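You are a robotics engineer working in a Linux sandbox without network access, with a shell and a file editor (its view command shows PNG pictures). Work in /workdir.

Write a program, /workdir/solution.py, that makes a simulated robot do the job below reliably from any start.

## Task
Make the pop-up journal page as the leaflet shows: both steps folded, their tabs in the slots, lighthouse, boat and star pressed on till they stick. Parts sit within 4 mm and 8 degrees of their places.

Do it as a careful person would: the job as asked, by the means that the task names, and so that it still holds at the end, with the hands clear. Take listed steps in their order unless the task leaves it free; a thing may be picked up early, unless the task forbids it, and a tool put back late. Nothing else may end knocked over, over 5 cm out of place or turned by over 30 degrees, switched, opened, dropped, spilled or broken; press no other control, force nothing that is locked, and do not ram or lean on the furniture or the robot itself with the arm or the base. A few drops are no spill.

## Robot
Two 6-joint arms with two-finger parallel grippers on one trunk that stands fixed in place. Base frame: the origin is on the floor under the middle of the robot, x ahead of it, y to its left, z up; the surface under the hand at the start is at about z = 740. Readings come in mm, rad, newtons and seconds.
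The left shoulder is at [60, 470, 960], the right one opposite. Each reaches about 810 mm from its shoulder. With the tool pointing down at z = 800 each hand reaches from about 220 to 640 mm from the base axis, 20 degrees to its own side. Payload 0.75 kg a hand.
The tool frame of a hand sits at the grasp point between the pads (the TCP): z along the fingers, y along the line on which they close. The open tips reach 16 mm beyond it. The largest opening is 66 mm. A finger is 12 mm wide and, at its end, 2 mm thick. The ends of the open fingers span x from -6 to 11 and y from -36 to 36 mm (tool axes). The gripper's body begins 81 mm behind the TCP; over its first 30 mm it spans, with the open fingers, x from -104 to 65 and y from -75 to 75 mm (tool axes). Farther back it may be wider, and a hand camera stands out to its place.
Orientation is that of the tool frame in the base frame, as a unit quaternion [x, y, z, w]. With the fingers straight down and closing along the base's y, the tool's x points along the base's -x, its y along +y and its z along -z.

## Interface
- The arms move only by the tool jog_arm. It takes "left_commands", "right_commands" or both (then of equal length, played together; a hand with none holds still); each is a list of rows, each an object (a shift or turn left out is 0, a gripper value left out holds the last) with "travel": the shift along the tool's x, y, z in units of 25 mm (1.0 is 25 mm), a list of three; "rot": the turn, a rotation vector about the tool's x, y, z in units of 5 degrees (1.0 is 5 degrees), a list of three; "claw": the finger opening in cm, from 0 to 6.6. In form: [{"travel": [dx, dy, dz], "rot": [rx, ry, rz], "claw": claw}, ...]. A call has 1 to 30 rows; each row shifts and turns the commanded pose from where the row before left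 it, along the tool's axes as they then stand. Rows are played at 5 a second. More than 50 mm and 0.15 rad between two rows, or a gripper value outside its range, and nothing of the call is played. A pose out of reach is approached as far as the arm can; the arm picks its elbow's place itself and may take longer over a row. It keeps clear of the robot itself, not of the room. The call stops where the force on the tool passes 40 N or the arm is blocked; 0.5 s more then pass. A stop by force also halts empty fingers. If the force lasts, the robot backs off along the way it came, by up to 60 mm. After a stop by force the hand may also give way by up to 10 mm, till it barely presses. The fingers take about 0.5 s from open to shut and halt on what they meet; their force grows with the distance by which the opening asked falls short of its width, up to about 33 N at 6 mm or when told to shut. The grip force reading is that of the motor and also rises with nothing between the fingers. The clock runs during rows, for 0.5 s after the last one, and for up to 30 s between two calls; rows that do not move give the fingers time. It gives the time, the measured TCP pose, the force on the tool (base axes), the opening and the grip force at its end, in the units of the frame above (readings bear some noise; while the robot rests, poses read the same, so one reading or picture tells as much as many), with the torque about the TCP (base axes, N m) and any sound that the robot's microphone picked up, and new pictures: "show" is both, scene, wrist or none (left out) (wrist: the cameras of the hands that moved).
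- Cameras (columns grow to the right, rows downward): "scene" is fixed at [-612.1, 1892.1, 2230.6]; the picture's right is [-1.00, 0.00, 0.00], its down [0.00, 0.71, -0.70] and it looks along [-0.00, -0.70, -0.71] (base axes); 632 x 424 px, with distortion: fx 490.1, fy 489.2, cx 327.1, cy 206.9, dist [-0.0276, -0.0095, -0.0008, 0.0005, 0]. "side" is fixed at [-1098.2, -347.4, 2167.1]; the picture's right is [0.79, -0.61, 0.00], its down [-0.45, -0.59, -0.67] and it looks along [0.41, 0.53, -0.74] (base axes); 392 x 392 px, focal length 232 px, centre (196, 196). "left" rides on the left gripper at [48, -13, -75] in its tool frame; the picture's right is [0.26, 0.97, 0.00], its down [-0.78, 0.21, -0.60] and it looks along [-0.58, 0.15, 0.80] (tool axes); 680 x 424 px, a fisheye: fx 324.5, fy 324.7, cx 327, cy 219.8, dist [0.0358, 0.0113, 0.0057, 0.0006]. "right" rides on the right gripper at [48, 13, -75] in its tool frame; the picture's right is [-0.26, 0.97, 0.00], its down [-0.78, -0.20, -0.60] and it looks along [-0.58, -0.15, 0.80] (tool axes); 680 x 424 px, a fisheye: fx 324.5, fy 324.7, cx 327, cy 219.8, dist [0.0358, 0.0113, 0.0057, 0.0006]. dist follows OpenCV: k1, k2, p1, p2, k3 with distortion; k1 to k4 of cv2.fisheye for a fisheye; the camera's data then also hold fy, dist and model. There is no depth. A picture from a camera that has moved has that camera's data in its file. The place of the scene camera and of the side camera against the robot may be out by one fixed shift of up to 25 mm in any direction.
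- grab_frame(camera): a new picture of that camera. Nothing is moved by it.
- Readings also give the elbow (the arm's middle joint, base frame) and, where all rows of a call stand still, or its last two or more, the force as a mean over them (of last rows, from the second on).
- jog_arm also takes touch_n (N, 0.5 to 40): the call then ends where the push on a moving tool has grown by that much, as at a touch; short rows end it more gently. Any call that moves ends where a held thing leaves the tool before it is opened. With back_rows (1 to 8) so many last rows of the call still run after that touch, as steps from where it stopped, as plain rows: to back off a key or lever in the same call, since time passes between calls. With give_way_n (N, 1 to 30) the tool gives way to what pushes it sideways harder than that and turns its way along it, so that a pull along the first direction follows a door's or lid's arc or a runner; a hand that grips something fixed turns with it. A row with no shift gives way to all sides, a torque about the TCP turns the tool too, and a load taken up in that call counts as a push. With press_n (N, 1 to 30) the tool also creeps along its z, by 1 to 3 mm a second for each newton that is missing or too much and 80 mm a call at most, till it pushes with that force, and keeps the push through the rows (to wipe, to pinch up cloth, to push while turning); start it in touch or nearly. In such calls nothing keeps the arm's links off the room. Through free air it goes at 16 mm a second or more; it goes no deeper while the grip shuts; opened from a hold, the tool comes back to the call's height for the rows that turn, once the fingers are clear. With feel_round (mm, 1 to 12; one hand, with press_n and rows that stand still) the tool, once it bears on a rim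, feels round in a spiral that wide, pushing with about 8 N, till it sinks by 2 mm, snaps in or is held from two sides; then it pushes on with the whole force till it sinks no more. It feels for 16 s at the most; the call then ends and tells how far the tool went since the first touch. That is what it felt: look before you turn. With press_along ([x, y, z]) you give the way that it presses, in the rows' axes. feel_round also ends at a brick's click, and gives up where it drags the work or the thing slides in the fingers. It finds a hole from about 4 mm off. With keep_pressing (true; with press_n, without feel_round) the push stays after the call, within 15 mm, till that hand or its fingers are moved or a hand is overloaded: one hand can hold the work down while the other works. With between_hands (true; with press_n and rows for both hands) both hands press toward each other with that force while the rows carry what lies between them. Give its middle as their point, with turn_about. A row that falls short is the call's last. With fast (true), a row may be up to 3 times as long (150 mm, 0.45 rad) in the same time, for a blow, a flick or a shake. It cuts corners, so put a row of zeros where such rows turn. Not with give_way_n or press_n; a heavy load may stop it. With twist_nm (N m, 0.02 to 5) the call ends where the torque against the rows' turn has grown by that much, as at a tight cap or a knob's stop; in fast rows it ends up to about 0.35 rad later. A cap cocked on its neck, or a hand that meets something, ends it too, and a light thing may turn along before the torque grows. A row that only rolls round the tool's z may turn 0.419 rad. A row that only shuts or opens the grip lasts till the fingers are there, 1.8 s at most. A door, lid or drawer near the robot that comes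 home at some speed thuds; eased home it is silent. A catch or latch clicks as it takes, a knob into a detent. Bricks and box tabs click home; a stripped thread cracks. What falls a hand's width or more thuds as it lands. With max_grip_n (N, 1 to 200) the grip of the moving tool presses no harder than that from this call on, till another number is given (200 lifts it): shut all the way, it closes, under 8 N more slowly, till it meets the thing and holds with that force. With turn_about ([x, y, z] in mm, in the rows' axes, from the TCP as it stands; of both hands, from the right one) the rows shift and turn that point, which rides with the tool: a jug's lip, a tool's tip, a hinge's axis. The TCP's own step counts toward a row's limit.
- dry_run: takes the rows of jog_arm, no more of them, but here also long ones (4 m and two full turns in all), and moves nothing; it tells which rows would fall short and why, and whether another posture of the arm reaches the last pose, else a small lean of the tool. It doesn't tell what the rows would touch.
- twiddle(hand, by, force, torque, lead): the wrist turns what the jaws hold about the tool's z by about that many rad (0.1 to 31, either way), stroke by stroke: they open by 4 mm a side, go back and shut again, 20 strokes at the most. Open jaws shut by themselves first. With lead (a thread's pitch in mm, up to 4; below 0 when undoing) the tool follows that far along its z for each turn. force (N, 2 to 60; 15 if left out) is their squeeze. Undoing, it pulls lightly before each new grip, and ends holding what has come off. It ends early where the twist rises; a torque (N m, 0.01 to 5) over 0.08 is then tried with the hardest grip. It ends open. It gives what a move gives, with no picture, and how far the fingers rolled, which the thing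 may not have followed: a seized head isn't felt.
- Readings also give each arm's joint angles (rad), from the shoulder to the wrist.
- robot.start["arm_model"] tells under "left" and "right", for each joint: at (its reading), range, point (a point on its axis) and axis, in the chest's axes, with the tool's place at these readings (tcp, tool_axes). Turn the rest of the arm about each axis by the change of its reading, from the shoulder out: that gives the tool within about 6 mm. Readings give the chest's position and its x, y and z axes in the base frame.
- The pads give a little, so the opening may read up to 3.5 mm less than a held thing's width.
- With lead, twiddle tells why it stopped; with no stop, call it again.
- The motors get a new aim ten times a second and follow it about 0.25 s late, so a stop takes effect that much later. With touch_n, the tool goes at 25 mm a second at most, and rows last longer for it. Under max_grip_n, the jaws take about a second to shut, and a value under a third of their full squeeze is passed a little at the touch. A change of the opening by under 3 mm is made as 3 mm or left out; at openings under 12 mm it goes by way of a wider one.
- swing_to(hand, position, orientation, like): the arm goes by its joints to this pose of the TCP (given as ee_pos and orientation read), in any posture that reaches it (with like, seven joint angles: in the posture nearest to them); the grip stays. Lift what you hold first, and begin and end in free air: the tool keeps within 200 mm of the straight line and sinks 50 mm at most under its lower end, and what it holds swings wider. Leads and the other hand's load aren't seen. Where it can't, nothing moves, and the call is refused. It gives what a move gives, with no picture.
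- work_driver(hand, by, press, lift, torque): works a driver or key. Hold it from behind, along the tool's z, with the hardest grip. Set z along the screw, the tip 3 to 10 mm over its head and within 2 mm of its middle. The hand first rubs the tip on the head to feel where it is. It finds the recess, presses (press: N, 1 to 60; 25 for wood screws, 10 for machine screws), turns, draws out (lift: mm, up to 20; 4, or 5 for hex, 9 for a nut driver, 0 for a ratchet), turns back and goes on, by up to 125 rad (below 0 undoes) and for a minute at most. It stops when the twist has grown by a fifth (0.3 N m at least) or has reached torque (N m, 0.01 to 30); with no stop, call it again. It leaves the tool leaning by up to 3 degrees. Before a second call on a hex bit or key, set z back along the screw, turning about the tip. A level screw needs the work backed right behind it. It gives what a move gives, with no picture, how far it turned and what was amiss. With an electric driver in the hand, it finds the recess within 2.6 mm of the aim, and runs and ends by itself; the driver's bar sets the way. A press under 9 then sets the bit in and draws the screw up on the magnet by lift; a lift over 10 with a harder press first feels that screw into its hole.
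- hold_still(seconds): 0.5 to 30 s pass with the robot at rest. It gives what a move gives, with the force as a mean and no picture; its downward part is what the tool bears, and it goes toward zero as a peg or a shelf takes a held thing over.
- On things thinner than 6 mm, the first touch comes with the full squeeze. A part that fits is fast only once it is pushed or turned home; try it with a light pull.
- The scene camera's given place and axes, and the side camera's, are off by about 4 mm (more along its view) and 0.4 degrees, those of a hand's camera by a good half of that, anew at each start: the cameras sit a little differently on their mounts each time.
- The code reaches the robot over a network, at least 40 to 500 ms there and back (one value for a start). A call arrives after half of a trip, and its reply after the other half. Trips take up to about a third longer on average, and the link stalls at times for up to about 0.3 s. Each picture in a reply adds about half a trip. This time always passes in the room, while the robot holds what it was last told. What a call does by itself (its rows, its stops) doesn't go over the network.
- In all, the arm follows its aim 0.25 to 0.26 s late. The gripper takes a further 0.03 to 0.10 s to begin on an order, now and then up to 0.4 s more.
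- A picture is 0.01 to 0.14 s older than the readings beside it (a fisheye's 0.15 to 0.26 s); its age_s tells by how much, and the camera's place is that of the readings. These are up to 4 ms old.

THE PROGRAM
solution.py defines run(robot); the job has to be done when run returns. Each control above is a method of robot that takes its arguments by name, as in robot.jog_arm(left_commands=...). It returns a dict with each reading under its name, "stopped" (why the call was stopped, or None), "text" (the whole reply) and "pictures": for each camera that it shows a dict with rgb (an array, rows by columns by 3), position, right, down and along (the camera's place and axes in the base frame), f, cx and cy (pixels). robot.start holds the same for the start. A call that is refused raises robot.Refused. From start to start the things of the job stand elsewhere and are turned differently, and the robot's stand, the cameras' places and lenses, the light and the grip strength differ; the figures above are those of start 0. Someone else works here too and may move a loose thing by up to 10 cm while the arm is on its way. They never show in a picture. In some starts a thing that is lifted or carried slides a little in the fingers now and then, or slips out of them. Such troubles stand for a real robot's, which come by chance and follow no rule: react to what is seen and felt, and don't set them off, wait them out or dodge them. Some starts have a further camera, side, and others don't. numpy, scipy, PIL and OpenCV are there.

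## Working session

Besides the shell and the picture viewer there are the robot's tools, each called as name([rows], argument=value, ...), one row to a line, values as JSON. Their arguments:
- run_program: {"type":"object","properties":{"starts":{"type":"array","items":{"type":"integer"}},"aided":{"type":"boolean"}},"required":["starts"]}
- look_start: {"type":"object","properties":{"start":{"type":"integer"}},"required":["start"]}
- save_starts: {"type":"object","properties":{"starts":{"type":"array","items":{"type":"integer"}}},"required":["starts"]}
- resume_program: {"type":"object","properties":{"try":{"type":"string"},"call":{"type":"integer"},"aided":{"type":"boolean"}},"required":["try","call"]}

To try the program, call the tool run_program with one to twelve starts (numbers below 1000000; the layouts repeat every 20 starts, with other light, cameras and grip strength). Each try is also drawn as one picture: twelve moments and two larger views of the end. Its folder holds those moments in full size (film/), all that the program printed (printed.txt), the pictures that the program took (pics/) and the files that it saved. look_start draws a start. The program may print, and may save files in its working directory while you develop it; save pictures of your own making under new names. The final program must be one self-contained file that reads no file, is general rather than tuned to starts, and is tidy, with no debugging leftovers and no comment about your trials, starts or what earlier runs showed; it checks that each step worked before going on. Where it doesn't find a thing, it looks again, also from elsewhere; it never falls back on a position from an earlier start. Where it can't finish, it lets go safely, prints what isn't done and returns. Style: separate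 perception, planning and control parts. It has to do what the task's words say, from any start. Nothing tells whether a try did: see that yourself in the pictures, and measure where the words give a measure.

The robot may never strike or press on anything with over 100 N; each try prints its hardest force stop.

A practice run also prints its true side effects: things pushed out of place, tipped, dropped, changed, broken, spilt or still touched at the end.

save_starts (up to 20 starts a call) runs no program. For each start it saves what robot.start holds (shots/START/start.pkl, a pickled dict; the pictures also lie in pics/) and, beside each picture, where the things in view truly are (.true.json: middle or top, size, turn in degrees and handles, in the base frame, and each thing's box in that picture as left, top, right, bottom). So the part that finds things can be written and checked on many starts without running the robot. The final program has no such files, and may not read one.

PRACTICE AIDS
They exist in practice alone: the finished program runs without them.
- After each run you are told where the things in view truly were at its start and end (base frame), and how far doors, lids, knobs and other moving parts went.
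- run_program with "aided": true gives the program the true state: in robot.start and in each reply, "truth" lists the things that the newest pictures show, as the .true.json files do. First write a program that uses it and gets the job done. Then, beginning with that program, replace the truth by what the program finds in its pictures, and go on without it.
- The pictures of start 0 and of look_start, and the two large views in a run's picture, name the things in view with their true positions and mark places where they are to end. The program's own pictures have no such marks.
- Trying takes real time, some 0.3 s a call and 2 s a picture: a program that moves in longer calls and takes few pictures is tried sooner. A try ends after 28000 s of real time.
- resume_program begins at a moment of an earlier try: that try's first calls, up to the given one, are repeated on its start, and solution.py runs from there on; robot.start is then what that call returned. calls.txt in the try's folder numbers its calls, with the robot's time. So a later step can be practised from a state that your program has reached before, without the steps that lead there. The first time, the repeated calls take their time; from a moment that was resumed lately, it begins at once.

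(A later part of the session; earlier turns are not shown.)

View /workdir/pics/a.png

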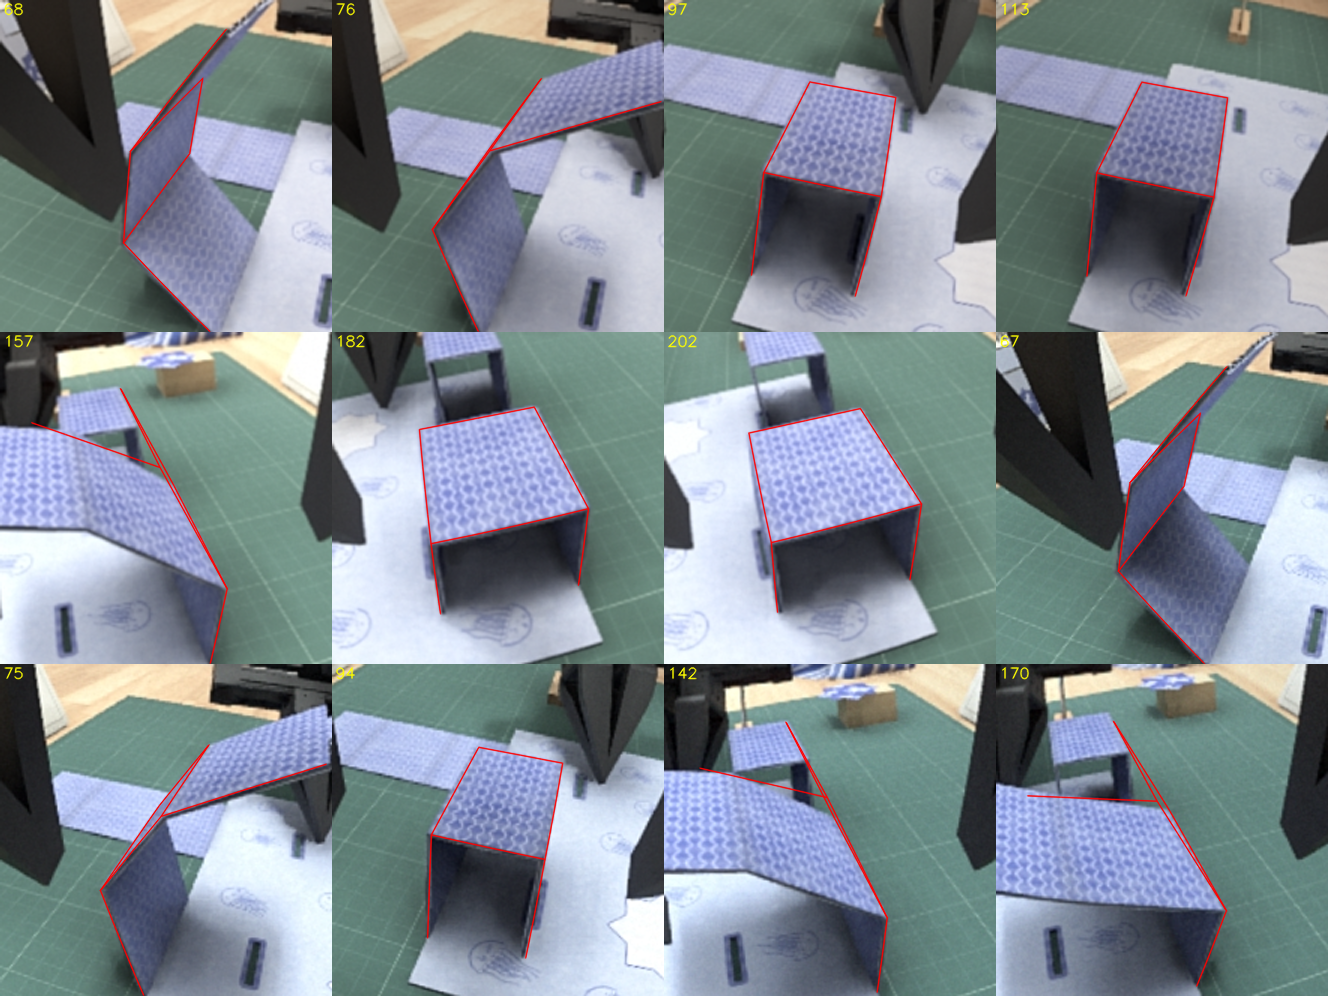

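```bash
cd /workdir && ls && wc -l src/*.py dev/*.py && cat dev/mk.sh && cat src/a_base.py
```

```text
__pycache__
dev
old
pics
runs
shots
solution.py
src
start0
   185 src/a_base.py
   214 src/b_vision.py
   141 src/b_vision2.py
   168 src/c_model.py
   164 src/d_plan.py
   248 src/e_control.py
   359 src/f_job.py
    16 dev/a1.py
    14 dev/a2.py
    16 dev/a3.py
    28 dev/a4.py
    29 dev/a5.py
    18 dev/c1.py
     2 dev/c2.py
    28 dev/coll.py
    87 dev/dbg.py
    18 dev/e1.py
    15 dev/e10.py
    19 dev/e11.py
    24 dev/e12.py
    22 dev/e13.py
    16 dev/e14.py
    17 dev/e15.py
    16 dev/e16.py
    19 dev/e17.py
    14 dev/e18.py
    14 dev/e19.py
    21 dev/e2.py
    18 dev/e20.py
    22 dev/e21.py
    23 dev/e22.py
    25 dev/e3.py
    26 dev/e4.py
    23 dev/e5.py
    16 dev/e6.py
    14 dev/e7.py
    16 dev/e8.py
    21 dev/e9.py
     4 dev/ed.py
     9 dev/f1.py
    54 dev/f2.py
    48 dev/f3.py
    53 dev/fit0.py
     3 dev/g1.py
    33 dev/g2.py
    29 dev/g3.py
     3 dev/g4.py
    29 dev/geo.py
    26 dev/kin.py
    15 dev/kin0.py
     5 dev/lg.py
    31 dev/lib.py
    54 dev/lib0.py
     6 dev/m1.py
    29 dev/m2.py
    16 dev/mont.py
    18 dev/plot.py
    22 dev/stub.py
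    10 dev/t1.py
    19 dev/t10.py
    13 dev/t11.py
    16 dev/t12.py
    14 dev/t13.py
     7 dev/t14.py
    12 dev/t2.py
    19 dev/t3.py
    13 dev/t4.py
    12 dev/t5.py
    12 dev/t6.py
     7 dev/t7.py
    14 dev/t8.py
    13 dev/t9.py
    16 dev/views.py
  2820 total
#!/bin/bash
cd /workdir; cat src/[a-f]_*.py dev/dbg.py dev/stub.py dev/$1 > solution.py; python3 -m py_compile solution.py
"""Makes the pop-up journal page: folds both steps, then sticks on lighthouse, boat and star.

Lengths are in mm.  Work is planned in the kit frame: its origin is the middle of the page's
top face, x runs from the page toward the flat strips, y to the left and z up.
"""
import math
import re
from dataclasses import dataclass
from itertools import zip_longest

import cv2
import numpy as np
from scipy.ndimage import gaussian_filter1d, map_coordinates
from scipy.spatial.transform import Rotation

# ======================================================================================
# Geometry
# ======================================================================================

X, Y, Z = np.eye(3)


class Trouble(Exception):
    """A step did not work out."""


def vec(*values):
    return np.array(values, float)


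def unit(v):
    return v / np.linalg.norm(v, axis=-1, keepdims=True)


def turn(rotvec):
    """Rotation matrix of a rotation vector (rad)."""
    angle = math.sqrt(rotvec[0] ** 2 + rotvec[1] ** 2 + rotvec[2] ** 2)
    if angle < 1e-12:
        return np.eye(3)
    x, y, z = rotvec / angle
    k = np.array([[0, -z, y], [z, 0, -x], [-y, x, 0]])
    return np.eye(3) + math.sin(angle) * k + (1 - math.cos(angle)) * k @ k


def about(axis, degrees):
    return turn(axis * math.radians(degrees))


def rotvec_of(matrix):
    return Rotation.from_matrix(matrix).as_rotvec()


def squared_up(matrix):
    u, _, vt = np.linalg.svd(matrix)
    return u @ vt


class Pose:
    """A rigid placement: origin p and axes R."""

    def __init__(self, p=(0, 0, 0), R=np.eye(3)):
        self.p, self.R = np.array(p, float), R

    def __matmul__(self, other):
        return Pose(self.p + self.R @ other.p, self.R @ other.R)

    def inverse(self):
        return Pose(-self.R.T @ self.p, self.R.T)

    def apply(self, points):
        return np.asarray(points, float) @ self.R.T + self.p

    def shifted(self, shift):
        return Pose(self.p + shift, self.R)

    def nudged(self, change):
        """Shifted by change[:3] and turned about its own origin by change[3:]."""
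        return Pose(self.p + change[:3], turn(change[3:6]) @ self.R)

    def minus(self, other):
        """The nudge that takes other to this pose."""
        return np.concatenate([self.p - other.p, rotvec_of(self.R @ other.R.T)])


def yaw_of(pose):
    return math.degrees(math.atan2(pose.R[1, 0], pose.R[0, 0]))


def flattened(pose):
    """The part of a pose that lies in the plane z = 0."""
    return Pose(pose.p * (1, 1, 0), about(Z, yaw_of(pose)))


def solve(residuals, x, steps, rounds=5):
    """Gauss-Newton with numeric slopes.  Returns the solution and its information matrix."""
    x = np.array(x, float)
    for _ in range(rounds):
        r = residuals(x)
        slopes = np.array([(residuals(x + s * e) - r) / s for s, e in zip(steps, np.eye(len(x)))]).T
        information = slopes.T @ slopes
        change = np.linalg.solve(information, slopes.T @ r)
        x -= change
        if change @ information @ change < 1e-2:
            break
    return x, information


def softened(r, scale):
    """Residuals whose squares grow only slowly beyond scale, so that strays count little."""
    return np.sign(r) * scale * np.sqrt(np.log1p((r / scale) ** 2))


# ======================================================================================
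# The kit and the hand
# ======================================================================================

CARD = 1.6                      # thickness of the strips
MAT_Z = -2.5
HINGE_X, HINGE_Z = 70.0, -0.9   # the crease between the page and a strip
PAGE_HALF = (70.0, 115.0)
SLOT_HALF = (1.85, 14.0)
TAB_HALF, TAB_LENGTH, SHOULDER_GAP = 12.5, 3.0, 2.0


@dataclass(frozen=True)
class Step:
    name: str
    y: float
    half_width: float
    height: float
    depth: float
    hold: tuple                 # x, y and lean of the hand that holds the page while this step is folded

    @property
    def side(self):
        """Sign of y at the strip's outer edge; the hand of that side folds it."""
        return 1 if self.y > 0 else -1

    @property
    def slot_x(self):
        return HINGE_X - self.depth

    @property
    def face_length(self):
        return self.height - SHOULDER_GAP

    @property
    def flat_end(self):
        return HINGE_X + self.height + self.depth + self.face_length

    def corners(self, folds):
        """The three creases and the free end on the strip's middle line, for these angles of the creases."""
        headings = np.radians(np.cumsum(folds, axis=-1))
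        panels = vec(self.height, self.depth, self.face_length)[:, None] * np.stack(
            [np.cos(headings), 0 * headings, np.sin(headings)], axis=-1)
        return vec(HINGE_X, self.y, HINGE_Z) + np.insert(np.cumsum(panels, axis=-2), 0, 0, axis=-2)


TALL = Step("tall step", 58.0, 34.0, 52.0, 38.0, (6.0, -60.0, 40.0))
LOW = Step("low step", -52.0, 36.0, 38.0, 52.0, (-5.0, 85.0, 34.0))
STEPS = (TALL, LOW)


@dataclass(frozen=True)
class Part:
    """A gummed part.  A cutout's origin is the middle of its foot, the star's is its centre."""
    name: str
    home: tuple                 # where it waits on the board
    place: tuple                # where it belongs on the page
    step: Step = None
    profile: tuple = ()         # y and z of a cutout's corners on one side, from its foot up
    grip_z: float = 0.0         # how high above its foot a cutout is taken


LIGHTHOUSE = Part("lighthouse", (50.0, 220.0, -2.0), (TALL.slot_x - CARD, TALL.y, 0.0), TALL,
                  ((21, 0), (21, 76), (0, 94)), 72.0)
BOAT = Part("boat", (48.0, -220.0, -2.0), (LOW.slot_x - CARD, LOW.y, 0.0), LOW,
            ((16.7, 0), (34, 17.3), (34, 50.7), (16.7, 68)), 57.0)
STAR = Part("star", (148.0, 220.0, 28.3), (-30.0, 62.0, 0.6))
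STAR_POINT = 29.0               # from the star's centre to its points
STAR_BENDS = 10.0               # ... and to the two lines along x at which it bends

TIP = Pose((3.7, 0.0, 15.4))    # middle of the shut fingertips, in the tool frame
TIP_HALF = 4.9
FULL_OPENING = 66.0
```

```bash
cd /workdir && cat src/b_vision.py
```

```text
# ======================================================================================
# Perception
# ======================================================================================

OTHER, MAT, PAPER, WOOD, DARK, BLUE = range(6)


class Picture:
    """A hand camera's picture, with its fisheye lens and each pixel's material."""

    def __init__(self, data):
        self.rgb = np.asarray(data["rgb"]).astype(np.float32)
        self.focal = vec(data["f"], data.get("fy", data["f"]))
        self.centre = vec(data["cx"], data["cy"])
        self.dist = np.asarray(data["dist"], float)
        self.read_pose = Pose(data["position"],
                              squared_up(np.column_stack([data["right"], data["down"], data["along"]])))
        self.grey = self.rgb.mean(axis=2)
        self.material = self._materials()
        self.pose = None        # the camera in the kit frame, once known
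        self._tones = {}

    def _materials(self):
        """Sorts pixels by colour, judged against the green mat so that the light doesn't matter."""
        log = np.log(cv2.GaussianBlur(self.rgb, (0, 0), 1.0) + 4)
        green = log[..., 1] - 0.5 * (log[..., 0] + log[..., 2])
        cool = log[..., 2] - log[..., 0]
        level = log[..., 2]
        seed = (green > 0.09) & (cool > -0.05) & (log[..., 1] > math.log(55))
        material = np.full(green.shape, OTHER, np.uint8)
        if seed.sum() < 500:
            self.green = self.cool = self.level = np.zeros_like(green)
            return material
        mat_green = np.median(green[seed])
        self.green, self.cool = green - mat_green, cool - np.median(cool[seed])
        self.level = level - np.median(level[seed])
        material[(self.green < -0.09) & (self.cool > -0.3) & (self.level > 0.2)] = PAPER
        material[(self.cool < -0.3) & (self.level > -0.4)] = WOOD
        material[self.cool - self.green > 0.35] = BLUE
        material[(self.green < -0.08) & (self.level < -0.4)] = DARK
        material[(self.green > -0.07) & (self.cool > -0.2) & (self.level > -0.7)] = MAT
        return material

    def tones(self, blur):
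        """Lightness, warmth and greenness, on scales that the light's strength doesn't change."""
        if blur not in self._tones:
            mix = np.float32([[0.17, 0.17, 0.17], [1.0, 0.0, -1.0], [-0.75, 1.5, -0.75]])
            self._tones[blur] = cv2.GaussianBlur(np.log(self.rgb + 25) @ mix.T, (0, 0), 0.8 * blur)
        return self._tones[blur]

    def _bend(self, angle):
        a2, k = angle * angle, self.dist
        return 1 + a2 * (k[0] + a2 * (k[1] + a2 * (k[2] + a2 * k[3])))

    def project(self, points, pose=None):
        pose = pose or self.pose
        local = (np.asarray(points, float) - pose.p) @ pose.R
        radius = np.hypot(local[..., 0], local[..., 1]) + 1e-9
        angle = np.arctan2(radius, local[..., 2])
        return local[..., :2] * (angle * self._bend(angle) / radius)[..., None] * self.focal + self.centre

    def inside(self, pixels, margin=3):
        rows, columns = self.grey.shape
        u, v = pixels[..., 0], pixels[..., 1]
        return (u >= margin) & (u < columns - 1 - margin) & (v >= margin) & (v < rows - 1 - margin)

    def sample(self, image, pixels):
        return map_coordinates(image, [pixels[..., 1], pixels[..., 0]], order=1, mode="nearest")

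    def material_at(self, pixels):
        rows, columns = self.grey.shape
        u = np.clip(np.rint(pixels[..., 0]).astype(int), 0, columns - 1)
        v = np.clip(np.rint(pixels[..., 1]).astype(int), 0, rows - 1)
        return np.where(self.inside(pixels, 1), self.material[v, u], OTHER)


class Edges:
    """Points along model edges.  Seen from the camera, an edge's bright side is on its left."""

    def __init__(self):
        self.points, self.along, self.kinds = [], [], []

    def add(self, corners, kind, spacing=4.0):
        corners = np.asarray(corners, float)
        for a, b in zip(corners[:-1], corners[1:]):
            count = max(1, int(np.linalg.norm(b - a) / spacing))
            for i in range(count):
                self.points.append(a + (b - a) * (i + 0.5) / count)
                self.along.append(unit(b - a))
                self.kinds.append(kind)
        return self

    def add_flat(self, corners, z, kind, spacing=4.0):
        return self.add([(x, y, z) for x, y in corners], kind, spacing)


def kit_edges(flat_steps):
    """The edges of the page, and the slots and strips of the steps that still lie flat."""
    edges = Edges()
    px, py = PAGE_HALF
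    roots = [step.y + side * step.half_width for step in (LOW, TALL) for side in (-1, 1)]
    edges.add_flat([(px, roots[3]), (px, py), (-px, py), (-px, -py), (px, -py), (px, roots[0])], 0.0, "paper", 3.0)
    edges.add_flat([(px, roots[1]), (px, roots[2])], 0.0, "paper", 3.0)
    for step in flat_steps:
        y, w, x, end = step.y, step.half_width, step.slot_x, step.flat_end
        sx, sy = SLOT_HALF
        edges.add_flat([(x - sx, y - sy + 1), (x - sx, y + sy - 1)], 0.0, "slot", 2.0)
        edges.add_flat([(x + sx, y + sy - 1), (x + sx, y - sy + 1)], 0.0, "slot", 2.0)
        edges.add_flat([(x - 1, y + sy), (x + 1, y + sy)], 0.0, "slot", 1.0)
        edges.add_flat([(x + 1, y - sy), (x - 1, y - sy)], 0.0, "slot", 1.0)
        edges.add_flat([(px, y - w), (end, y - w), (end, y - TAB_HALF)], -0.15, "paper")
        edges.add_flat([(end, y + TAB_HALF), (end, y + w), (px, y + w)], -0.15, "paper")
    return edges


def match_edges(picture, pose, edges, reach):
    """Finds each edge point in the picture within reach px of where pose puts it.

    Returns which were found, their pixels and the edges' normals there.
    """
    points, kinds = np.array(edges.points), np.array(edges.kinds)[:, None]
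    pixels = picture.project(points, pose)
    tangent = unit(picture.project(points + 0.1 * np.array(edges.along), pose) - pixels + 1e-9)
    normal = np.column_stack([tangent[:, 1], -tangent[:, 0]])
    offsets = np.arange(-reach - 6, reach + 6.01, 0.5)
    line = pixels[:, None] + offsets[None, :, None] * normal[:, None]
    slope = gaussian_filter1d(picture.sample(picture.grey, line), 1.5, axis=1, order=1)
    material = picture.material_at(line)

    def beside(px, *wanted):
        return np.isin(np.roll(material, -int(2 * px), axis=1), wanted)

    fitting = (kinds == "paper") & beside(2.5, PAPER) & ~beside(5, BLUE) & (beside(-3, MAT) | beside(-5, MAT))
    fitting |= (kinds == "slot") & beside(5, PAPER) & (reach < 5)
    fitting |= (kinds == "finger") & beside(3, PAPER, MAT, WOOD) & beside(-3, DARK)
    fitting &= (np.abs(offsets) <= reach) & picture.inside(line) & (slope > 2)
    fitting &= (slope >= np.roll(slope, 1, axis=1)) & (slope >= np.roll(slope, -1, axis=1))
    score = np.where(fitting, slope * np.exp(-0.5 * (offsets / reach) ** 2), 0)
    rows, best = np.arange(len(points)), score.argmax(axis=1)
    found = (score[rows, best] > 0) & ((points - pose.p) @ pose.R[:, 2] > 5)
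    before, peak, after = slope[rows, best - 1], slope[rows, best], slope[rows, best + 1]
    fraction = np.clip(0.5 * (before - after) / np.minimum(before - 2 * peak + after, -1e-6), -0.5, 0.5)
    return found, pixels + (offsets[best] + 0.5 * fraction)[:, None] * normal, normal


@dataclass
class Fit:
    pose: Pose
    information: np.ndarray     # of a nudge of the pose, from the picture alone
    support: int                # edge points that lie on the model


POSE_STEPS = vec(0.01, 0.01, 0.01, 1e-4, 1e-4, 1e-4)


def fit_camera(picture, guess, edges, reaches, spread):
    """Moves the camera from guess (good to about spread) till the model's edges lie on the picture's."""
    points, change = np.array(edges.points), np.zeros(6)
    for reach in reaches:
        found, pixels, normal = match_edges(picture, guess.nudged(change), edges, reach)
        scale = max(0.4, reach / 6)

        def misses(c):
            return ((picture.project(points[found], guess.nudged(c)) - pixels[found]) * normal[found]).sum(axis=1)

        change, information = solve(
            lambda c: np.concatenate([softened(misses(c), scale) / (1.5 * scale), c / spread]), change, POSE_STEPS)
    return Fit(guess.nudged(change), information - np.diag(spread ** -2.0), int((np.abs(misses(change)) < 0.7).sum()))


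def finger_edges(opening):
    """The fingers' outlines near their tips, in the tool frame."""
    edges = Edges()
    for sign in (1, -1):
        mirror = vec(1, sign, 1)
        front, back = (TIP.p + (d * TIP_HALF, opening / 2, 0) for d in (1, -1))
        outer = front + (0, 2.34, 0)
        outer_way, back_way = vec(0.204, 0.42, -1), vec(-0.356, 0.098, -1)
        for line in ([outer + 20 * outer_way, outer + 2 * outer_way], [back + 3 * back_way, back + 40 * back_way],
                     [front - (2, 0, 0), back + (2, 0, 0)]):
            edges.add((np.array(line) * mirror)[::-sign], "finger", 1.5)
    return edges


def find_kit(picture, flat_steps):
    """The page's rough pose in the frame that the picture is placed in, searched for all over the plane z = 0."""
    cell, half, pad = 5.0, 450.0, 56
    gx, gy = np.meshgrid(*[np.arange(-half, half, cell)] * 2, indexing="ij")
    ground = np.stack([gx + picture.pose.p[0], gy + picture.pose.p[1], 0 * gx], axis=-1)
    seen = picture.material_at(picture.project(ground))
    seen[(ground - picture.pose.p) @ picture.pose.R[:, 2] < 20] = OTHER
    on_mat, on_paper = (np.pad((seen == m).astype(np.float32), pad) for m in (MAT, PAPER))
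    tx, ty = np.meshgrid(*[np.arange(-pad, pad + 1) * cell] * 2, indexing="ij")
    best = (-np.inf, None)
    for yaw in range(-45, 46, 3):
        x, y, _ = np.tensordot(about(Z, -yaw), np.stack([tx, ty, 0 * tx]), 1)
        paper = (np.abs(x) < PAGE_HALF[0]) & (np.abs(y) < PAGE_HALF[1])
        for step in flat_steps:
            paper |= (x > 0) & (x < step.flat_end) & (np.abs(y - step.y) < step.half_width)
        rim = (cv2.dilate(paper.astype(np.uint8), np.ones((11, 11))) > 0) & ~paper
        score = (cv2.matchTemplate(on_mat, (2.0 * rim - 2.0 * paper).astype(np.float32), cv2.TM_CCORR)
                 + cv2.matchTemplate(on_paper, (1.0 * paper - 2.0 * rim).astype(np.float32), cv2.TM_CCORR))
        i, j = np.unravel_index(score.argmax(), score.shape)
        if score[i, j] > best[0]:
            best = (score[i, j], Pose(ground[i, j], about(Z, yaw)))
    return best[1]


def locate(picture, flat_steps):
    """Places a picture against the page without any earlier knowledge of where the page lies."""
    return fit_camera(picture, find_kit(picture, flat_steps).inverse() @ picture.pose, kit_edges(flat_steps),
                      (40, 28, 18, 10, 6, 4, 2.5), vec(20, 20, 15, 0.08, 0.08, 0.08))
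```

```bash
cd /workdir && cat src/b_vision2.py src/c_model.py
```

```text
# ---- outlines of the parts and the steps

WARMER, BLUER = vec(0, 1, -0.5), vec(-0.4, -1, -0.3)    # how a cutout and the star differ in tone from what is round them


def pieces(corners, length=9.0):
    """A chain of corners, cut into short lines."""
    corners, lines = np.asarray(corners, float), []
    for a, b in zip(corners[:-1], corners[1:]):
        cuts = np.linspace(a, b, math.ceil(np.linalg.norm(b - a) / length) + 1)
        lines += zip(cuts[:-1], cuts[1:])
    return lines


def contrasts(picture, lines, blur, tint):
    """How much more of the tint there is left of each line than right of it; with no tint, how much the sides differ."""
    ends = picture.project(lines).astype(np.float32)
    along = ends[..., 1, :] - ends[..., 0, :]
    across = unit(along + 1e-4)[..., None, ::-1] * np.float32([blur, -blur])
    points = ends[..., :1, :] + along[..., None, :] * np.linspace(0.1, 0.9, 5, dtype=np.float32)[:, None]
    left, right = (cv2.remap(picture.tones(blur), (points + side * across).reshape(len(lines), -1, 2), None,
                             cv2.INTER_LINEAR, borderMode=cv2.BORDER_REPLICATE) for side in (1, -1))
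    difference = (left - right).reshape(*lines.shape[:2], 5, 3).mean(axis=2)
    return (np.linalg.norm(difference, axis=-1) if tint is None else difference @ tint) * picture.inside(ends).all(axis=-1)


def trace(picture, outline, start, spread, coarsest, tint=None):
    """Searches about start for the values at which outline(values) best lies on colour edges.

    A population of guesses is bred while the picture, blurred by coarsest px at first, gets sharper; that is
    repeated till the best result has come up twice.  Returns it and the share of the outline that is on an edge.
    """
    random, start, spread = np.random.default_rng(0), vec(*start), vec(*spread)
    weights = np.linalg.norm(np.diff(picture.project(outline(start[None])[0]), axis=1)[:, 0], axis=1) + 8
    weights /= weights.sum()

    def breed():
        guesses = random.normal(size=(3000, len(start)))
        for blur, scatter in zip(np.repeat(np.geomspace(coarsest, 1.2, 5), 6), np.geomspace(0.3, 0.01, 30)):
            contrast = contrasts(picture, outline(start + guesses * spread), blur, tint)
            costs = 0.01 * (guesses ** 2).sum(axis=1) - np.arcsinh(contrast / 0.1) @ weights
            order = np.argsort(costs)
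            best = guesses[order[:40]]
            a, b, c = best[random.integers(len(best), size=(3, 360))]
            guesses = np.vstack([best, a + 0.6 * (b - c) + scatter * random.normal(size=a.shape)])
        return costs[order[0]], start + best[0] * spread, float((contrast[order[0]] > 0.07) @ weights)

    results = [breed()]
    while len(results) < 2 or (len(results) < 6 and results[1][0] > results[0][0] + 0.02):
        results = sorted(results + [breed()], key=lambda result: result[0])
    return results[0][1:]


def trace_part(picture, lines, tint, guess, spread, coarsest=4.0, pivot=(0, 0, 0)):
    """The pose of a stiff thing with these lines, and how surely it is seen.

    The guess is good to about spread: mm along and degrees about its own axes, at the pivot.
    """
    lines, guess = np.array(lines) - pivot, guess @ Pose(pivot)

    def outline(values):
        turns = Rotation.from_rotvec(values[:, 3:], degrees=True).as_matrix()
        return guess.apply((lines.reshape(-1, 3) @ turns.transpose(0, 2, 1) + values[:, None, :3])).reshape(-1, *lines.shape)

    values, share = trace(picture, outline, np.zeros(6), spread, coarsest, tint)
    return guess @ Pose(values[:3], turn(np.radians(values[3:]))) @ Pose(-vec(*pivot)), share


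def cutout_lines(part, eye, with_rim=False):
    """A cutout's silhouette from a point in front of it, in its frame; with_rim, also the front edge of its rim."""
    ring = [vec(0, -y, z) for y, z in part.profile] + [vec(0, y, z) for y, z in part.profile[::-1] if y]
    sides = list(zip(ring, ring[1:] + ring[:1]))
    depths = [X * CARD / 2 * np.sign((eye - a) @ np.cross(X, b - a)) for a, b in sides]
    lines = []
    for (a, b), depth, before in zip(sides, depths, depths[-1:] + depths):
        lines += pieces([a + before, a + depth, b + depth])
        if with_rim and depth[0] > 0:
            lines += pieces([b - depth, a - depth])
    return lines


def star_lines(up_to):
    """The edges of the star's two squares, as far as they lie right of a line across it."""
    def at(degrees, radius, z):
        return about(Z, degrees) @ vec(radius, 0, z)

    notch = STAR_POINT * math.cos(math.radians(45)) / math.cos(math.radians(22.5))
    lines = pieces([at(degrees, STAR_POINT, 0.6) for degrees in range(45, 406, 90)], 11)
    for degrees in range(0, 360, 90):
        lines += pieces([at(degrees - 22.5, notch, 0), at(degrees, STAR_POINT, 0), at(degrees + 22.5, notch, 0)], 13)
    return np.array([line for line in lines if max(line[0][1], line[1][1]) < up_to])


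def see_cutout(picture, part, guess, spread, hidden=-1.0):
    """A cutout from in front, but for so much of its foot."""
    lines = cutout_lines(part, guess.inverse().apply(picture.pose.p))
    return trace_part(picture, [(a, b) for a, b in lines if min(a[2], b[2]) > hidden], WARMER, guess, spread)


def see_held_cutout(picture, part, guess):
    """A cutout in the fingers, by what shows of it, nearly edge on, under their tips."""
    eye, tip = guess.inverse().apply(picture.pose.p), vec(0, part.step.side * (TIP_HALF + 3), part.grip_z)
    under = part.step.side * np.cross(X, tip - eye)
    lines = [(a, b) for a, b in cutout_lines(part, eye, with_rim=part is LIGHTHOUSE) if min((a - eye) @ under, (b - eye) @ under) > 0]
    return trace_part(picture, lines, WARMER, guess, (1, 4, 3, 3, 1.5, 1.5), 2.5, (0, 0, part.grip_z))


def see_star(picture, guess, spread, bend=(0, 0.1), up_to=math.inf, tint=BLUER):
    """The star's pose if it were stretched out from its far point along its middle third, and how surely it is seen.

    The guess is good to about spread; the far third droops by bend: so many degrees, give or take so many.
    """
    lines, point = star_lines(up_to) + STAR_POINT * Y, guess @ Pose(-STAR_POINT * Y)
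    far = np.minimum(lines[..., 1], STAR_POINT - STAR_BENDS).reshape(-1, 1)

    def outline(values):
        droop = np.radians(values[:, None, 6:])
        bent = lines.reshape(-1, 3) + far * ((np.cos(droop) - 1) * Y + np.sin(droop) * Z)
        turns = Rotation.from_rotvec(values[:, 3:6], degrees=True).as_matrix()
        return point.apply(bent @ turns.transpose(0, 2, 1) + values[:, None, :3]).reshape(-1, *lines.shape)

    values, share = trace(picture, outline, (0,) * 6 + bend[:1], spread + bend[1:], 4.0, tint)
    return point @ Pose(values[:3], turn(np.radians(values[3:6]))) @ Pose(STAR_POINT * Y), share


def see_step(picture, step, start, spread):
    """The angles of a strip's three creases, and how surely they are seen."""
    cuts = np.linspace(0, 1, 5)[:, None]
    across = np.linspace(-1, 1, 6)[:, None] * step.half_width * step.side * Y

    def outline(headings):
        corners = step.corners(np.diff(headings, prepend=0))
        panels = corners[:, :-1, None] + cuts * np.diff(corners, axis=1)[:, :, None]
        chains = [panels + across[-1], panels[:, 1:2] + across[0], corners[:, 1:3, None] + across]
        return np.concatenate([np.stack([chain[:, :, :-1], chain[:, :, 1:]], axis=3).reshape(len(headings), -1, 2, 3)
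                               for chain in chains], axis=1)

    headings, share = trace(picture, outline, np.cumsum(start), spread, 5.0)
    return np.diff(headings, prepend=0), share


# ======================================================================================
# The arm's model, learnt from the pictures
# ======================================================================================

JOINTS = [0, 1, 3, 4, 5, 6]     # of the seven readings; the third is no joint


class Kinematics:
    """The arm as its readings have it, in the base frame."""

    def __init__(self, start, hand):
        model, chest = start["arm_model"][hand], Pose(start["chest position"], np.array(start["chest axes"]).T)
        self.rest = np.array(model["at"])[JOINTS]
        self.limits = np.array(model["range"])[JOINTS]
        self.points = chest.apply(np.array(model["point"])[JOINTS])
        self.axes = unit(np.array(model["axis"])[JOINTS]) @ chest.R.T
        self.tool = chest @ Pose(model["tcp"], squared_up(np.array(model["tool_axes"]).T))

    def chain(self, q):
        """The tool's pose, and a point on and the direction of each joint's axis."""
        p, R = np.zeros(3), np.eye(3)
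        points, axes = np.empty((6, 3)), np.empty((6, 3))
        for k in range(6):
            points[k], axes[k] = R @ self.points[k] + p, R @ self.axes[k]
            R = R @ turn((q[k] - self.rest[k]) * self.axes[k])
            p = points[k] - R @ self.points[k]
        return Pose(p, R) @ self.tool, points, axes

    def pose(self, q):
        return self.chain(q)[0]

    def jacobian(self, q):
        tool, points, axes = self.chain(q)
        return tool, np.vstack([np.cross(axes, tool.p - points).T, axes.T])

    def joints(self, pose, near):
        """The joint angles for a pose, or None where it is out of reach."""
        q, weights = near.copy(), vec(1, 1, 1, 200, 200, 200)
        for _ in range(60):
            tool, jacobian = self.jacobian(q)
            error, jacobian = pose.minus(tool) * weights, jacobian * weights[:, None]
            if np.abs(error).max() < 0.01:
                return q
            change = np.linalg.solve(jacobian.T @ jacobian + 2 * np.eye(6), jacobian.T @ error)
            q += change * min(1.0, 0.3 / np.abs(change).max())
        return None

    def joints_read(self, q, pose):
        """Blends the rounded joint readings with the finer reading of the tool's pose."""
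        weights = 1 / vec(0.1, 0.1, 0.1, 1e-3, 1e-3, 1e-3)
        tool, jacobian = self.jacobian(q)
        jacobian = jacobian * weights[:, None]
        return q + np.linalg.solve(jacobian.T @ jacobian + np.eye(6) / 8e-4 ** 2,
                                   jacobian.T @ (pose.minus(tool) * weights))

    def weight_torques(self, q):
        """Roughly what the links' weight puts on each joint (N m)."""
        tool, points, axes = self.chain(q)
        places = np.array([(points[1] + points[2]) / 2, (points[2] + points[3]) / 2, (points[3] + points[4]) / 2,
                           points[5], tool.apply((-10, 0, -125))])
        masses = vec(0.9, 0.35, 0.41, 0.2, 0.6)
        levers = np.array([masses[k:] @ (places[k:] - points[j]) for j, k in enumerate((0, 0, 1, 2, 3, 4))])
        return -9.81e-3 * (levers[:, 1] * axes[:, 0] - levers[:, 0] * axes[:, 1])


class Calibration:
    """Maps joint readings to the hand's true pose in the kit frame.

    A Kalman filter learns the page's place, each joint's offset, gain, sag and play, and the camera's seat.
    """
    KIT, OFFSET, GAIN, SAG, PLAY, SEAT = (slice(6 * k, 6 * k + 6) for k in range(6))
    SPREAD = np.concatenate([
        vec(60, 60, 20, 0.005, 0.005, 0.15), vec(0.03, 0.025, 0.03, 0.06, 0.04, 0.06), np.full(6, 0.005),
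        1e-3 * vec(0.1, 0.7, 1.5, 5, 5, 5), 1e-3 * vec(0.3, 0.3, 0.4, 1.5, 0.8, 1.2),
        vec(2.5, 1.5, 3.5, 0.004, 0.004, 0.004)])
    SCATTER = vec(0.2, 0.2, 0.2, 1.2e-3, 1.2e-3, 1.2e-3)    # of a sighting about the model

    def __init__(self, kinematics, kit, seat):
        self.kinematics, self.base, self.seat = kinematics, kit.inverse(), seat
        self.values = np.zeros(len(self.SPREAD))
        self.covariance = np.diag(self.SPREAD ** 2)

    def _base(self, values):
        return Pose(values[0:3], turn(values[3:6])) @ self.base

    def _joint_errors(self, values, q, weight, ways):
        return (values[self.OFFSET] + values[self.GAIN] * (q - self.kinematics.rest)
                + values[self.SAG] * weight + values[self.PLAY] * ways)

    def _tool(self, values, q, weight, ways):
        return self._base(values) @ self.kinematics.pose(q + self._joint_errors(values, q, weight, ways))

    def _camera(self, values, q, weight, ways):
        return self._tool(values, q, weight, ways) @ self.seat.nudged(values[self.SEAT])

    def kit(self):
        """The kit's pose in the base frame."""
        return self._base(self.values).inverse()

    def tip(self, q, ways=0):
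        return self._tool(self.values, q, self.kinematics.weight_torques(q), ways) @ TIP

    def camera(self, q, ways=0):
        return self._camera(self.values, q, self.kinematics.weight_torques(q), ways)

    def camera_spread(self, q):
        """How far off camera(q) may be, as a nudge."""
        weight = self.kinematics.weight_torques(q)
        camera = self._camera(self.values, q, weight, 0)
        slopes = np.array([self._camera(self.values + step, q, weight, 0).minus(camera)
                           for step in np.diag(self.SPREAD * 1e-3)]).T / (self.SPREAD * 1e-3)
        return np.sqrt(np.diag(slopes @ self.covariance @ slopes.T) + self.SCATTER ** 2)

    def joints(self, tip, near):
        """The joint readings at which the fingertips truly have this pose, or None."""
        errors = self._joint_errors(self.values, near, self.kinematics.weight_torques(near), 0)
        true = self.kinematics.joints(self.kit() @ tip @ TIP.inverse(), near + errors)
        if true is None:
            return None
        q = true - errors
        return true - self._joint_errors(self.values, q, self.kinematics.weight_torques(q), 0)

    @classmethod
    def _root(cls, information):
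        covariance = np.linalg.inv(information + np.diag(vec(1e-4, 1e-4, 1e-4, 1, 1, 1))) + np.diag(cls.SCATTER ** 2)
        return np.linalg.cholesky(np.linalg.inv(covariance)).T

    def _learn(self, predict, fit):
        mean, prior, root = self.values, np.linalg.cholesky(np.linalg.inv(self.covariance)).T, self._root(fit.information)
        self.values, information = solve(
            lambda values: np.concatenate([prior @ (values - mean), root @ predict(values).minus(fit.pose)]),
            mean, self.SPREAD * 1e-3)
        self.covariance = np.linalg.inv(information)

    def camera_seat(self):
        return self.seat.nudged(self.values[self.SEAT])

    def add_seat(self, fit):
        """Takes in where the fingers' outlines put the camera on the hand."""
        self._learn(lambda values: self.seat.nudged(values[self.SEAT]), fit)

    def add(self, q, ways, fit):
        """Takes in where the page's edges put the camera."""
        weight = self.kinematics.weight_torques(q)
        self._learn(lambda values: self._camera(values, q, weight, ways), fit)

    def loosen(self, shift):
        """Allows for the page having slid by about this much."""
        self.covariance[[0, 1, 5], [0, 1, 5]] += vec(shift, shift, shift / 150) ** 2

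    def move_kit(self, kit):
        """The page has been found at another pose, given in the kit frame so far."""
        place = Pose(self.values[0:3], turn(self.values[3:6]))
        self.base = place.inverse() @ kit.inverse() @ place @ self.base


class Servos:
    """How far each joint's command must lead it (rad) for its weight, its friction and a push."""
    STIFFNESS = vec(43, 265, 227, 78, 37, 10.4)             # N m per rad
    SAG = 1e-3 * vec(0, -2.55, -4.8, 0, 0, 0)               # per N m of weight
    FRICTION = 1e-3 * vec(4.4, 4.0, 8.7, 3.4, 2.7, 6.2)
    LOAD_FRICTION = 1e-3 * vec(0, 1.1, 0, 0, 0, 0)          # per N m of weight

    @classmethod
    def lead(cls, weight, ways, torques):
        return cls.SAG * weight + ways * (cls.FRICTION + cls.LOAD_FRICTION * np.abs(weight)) + torques / cls.STIFFNESS
```

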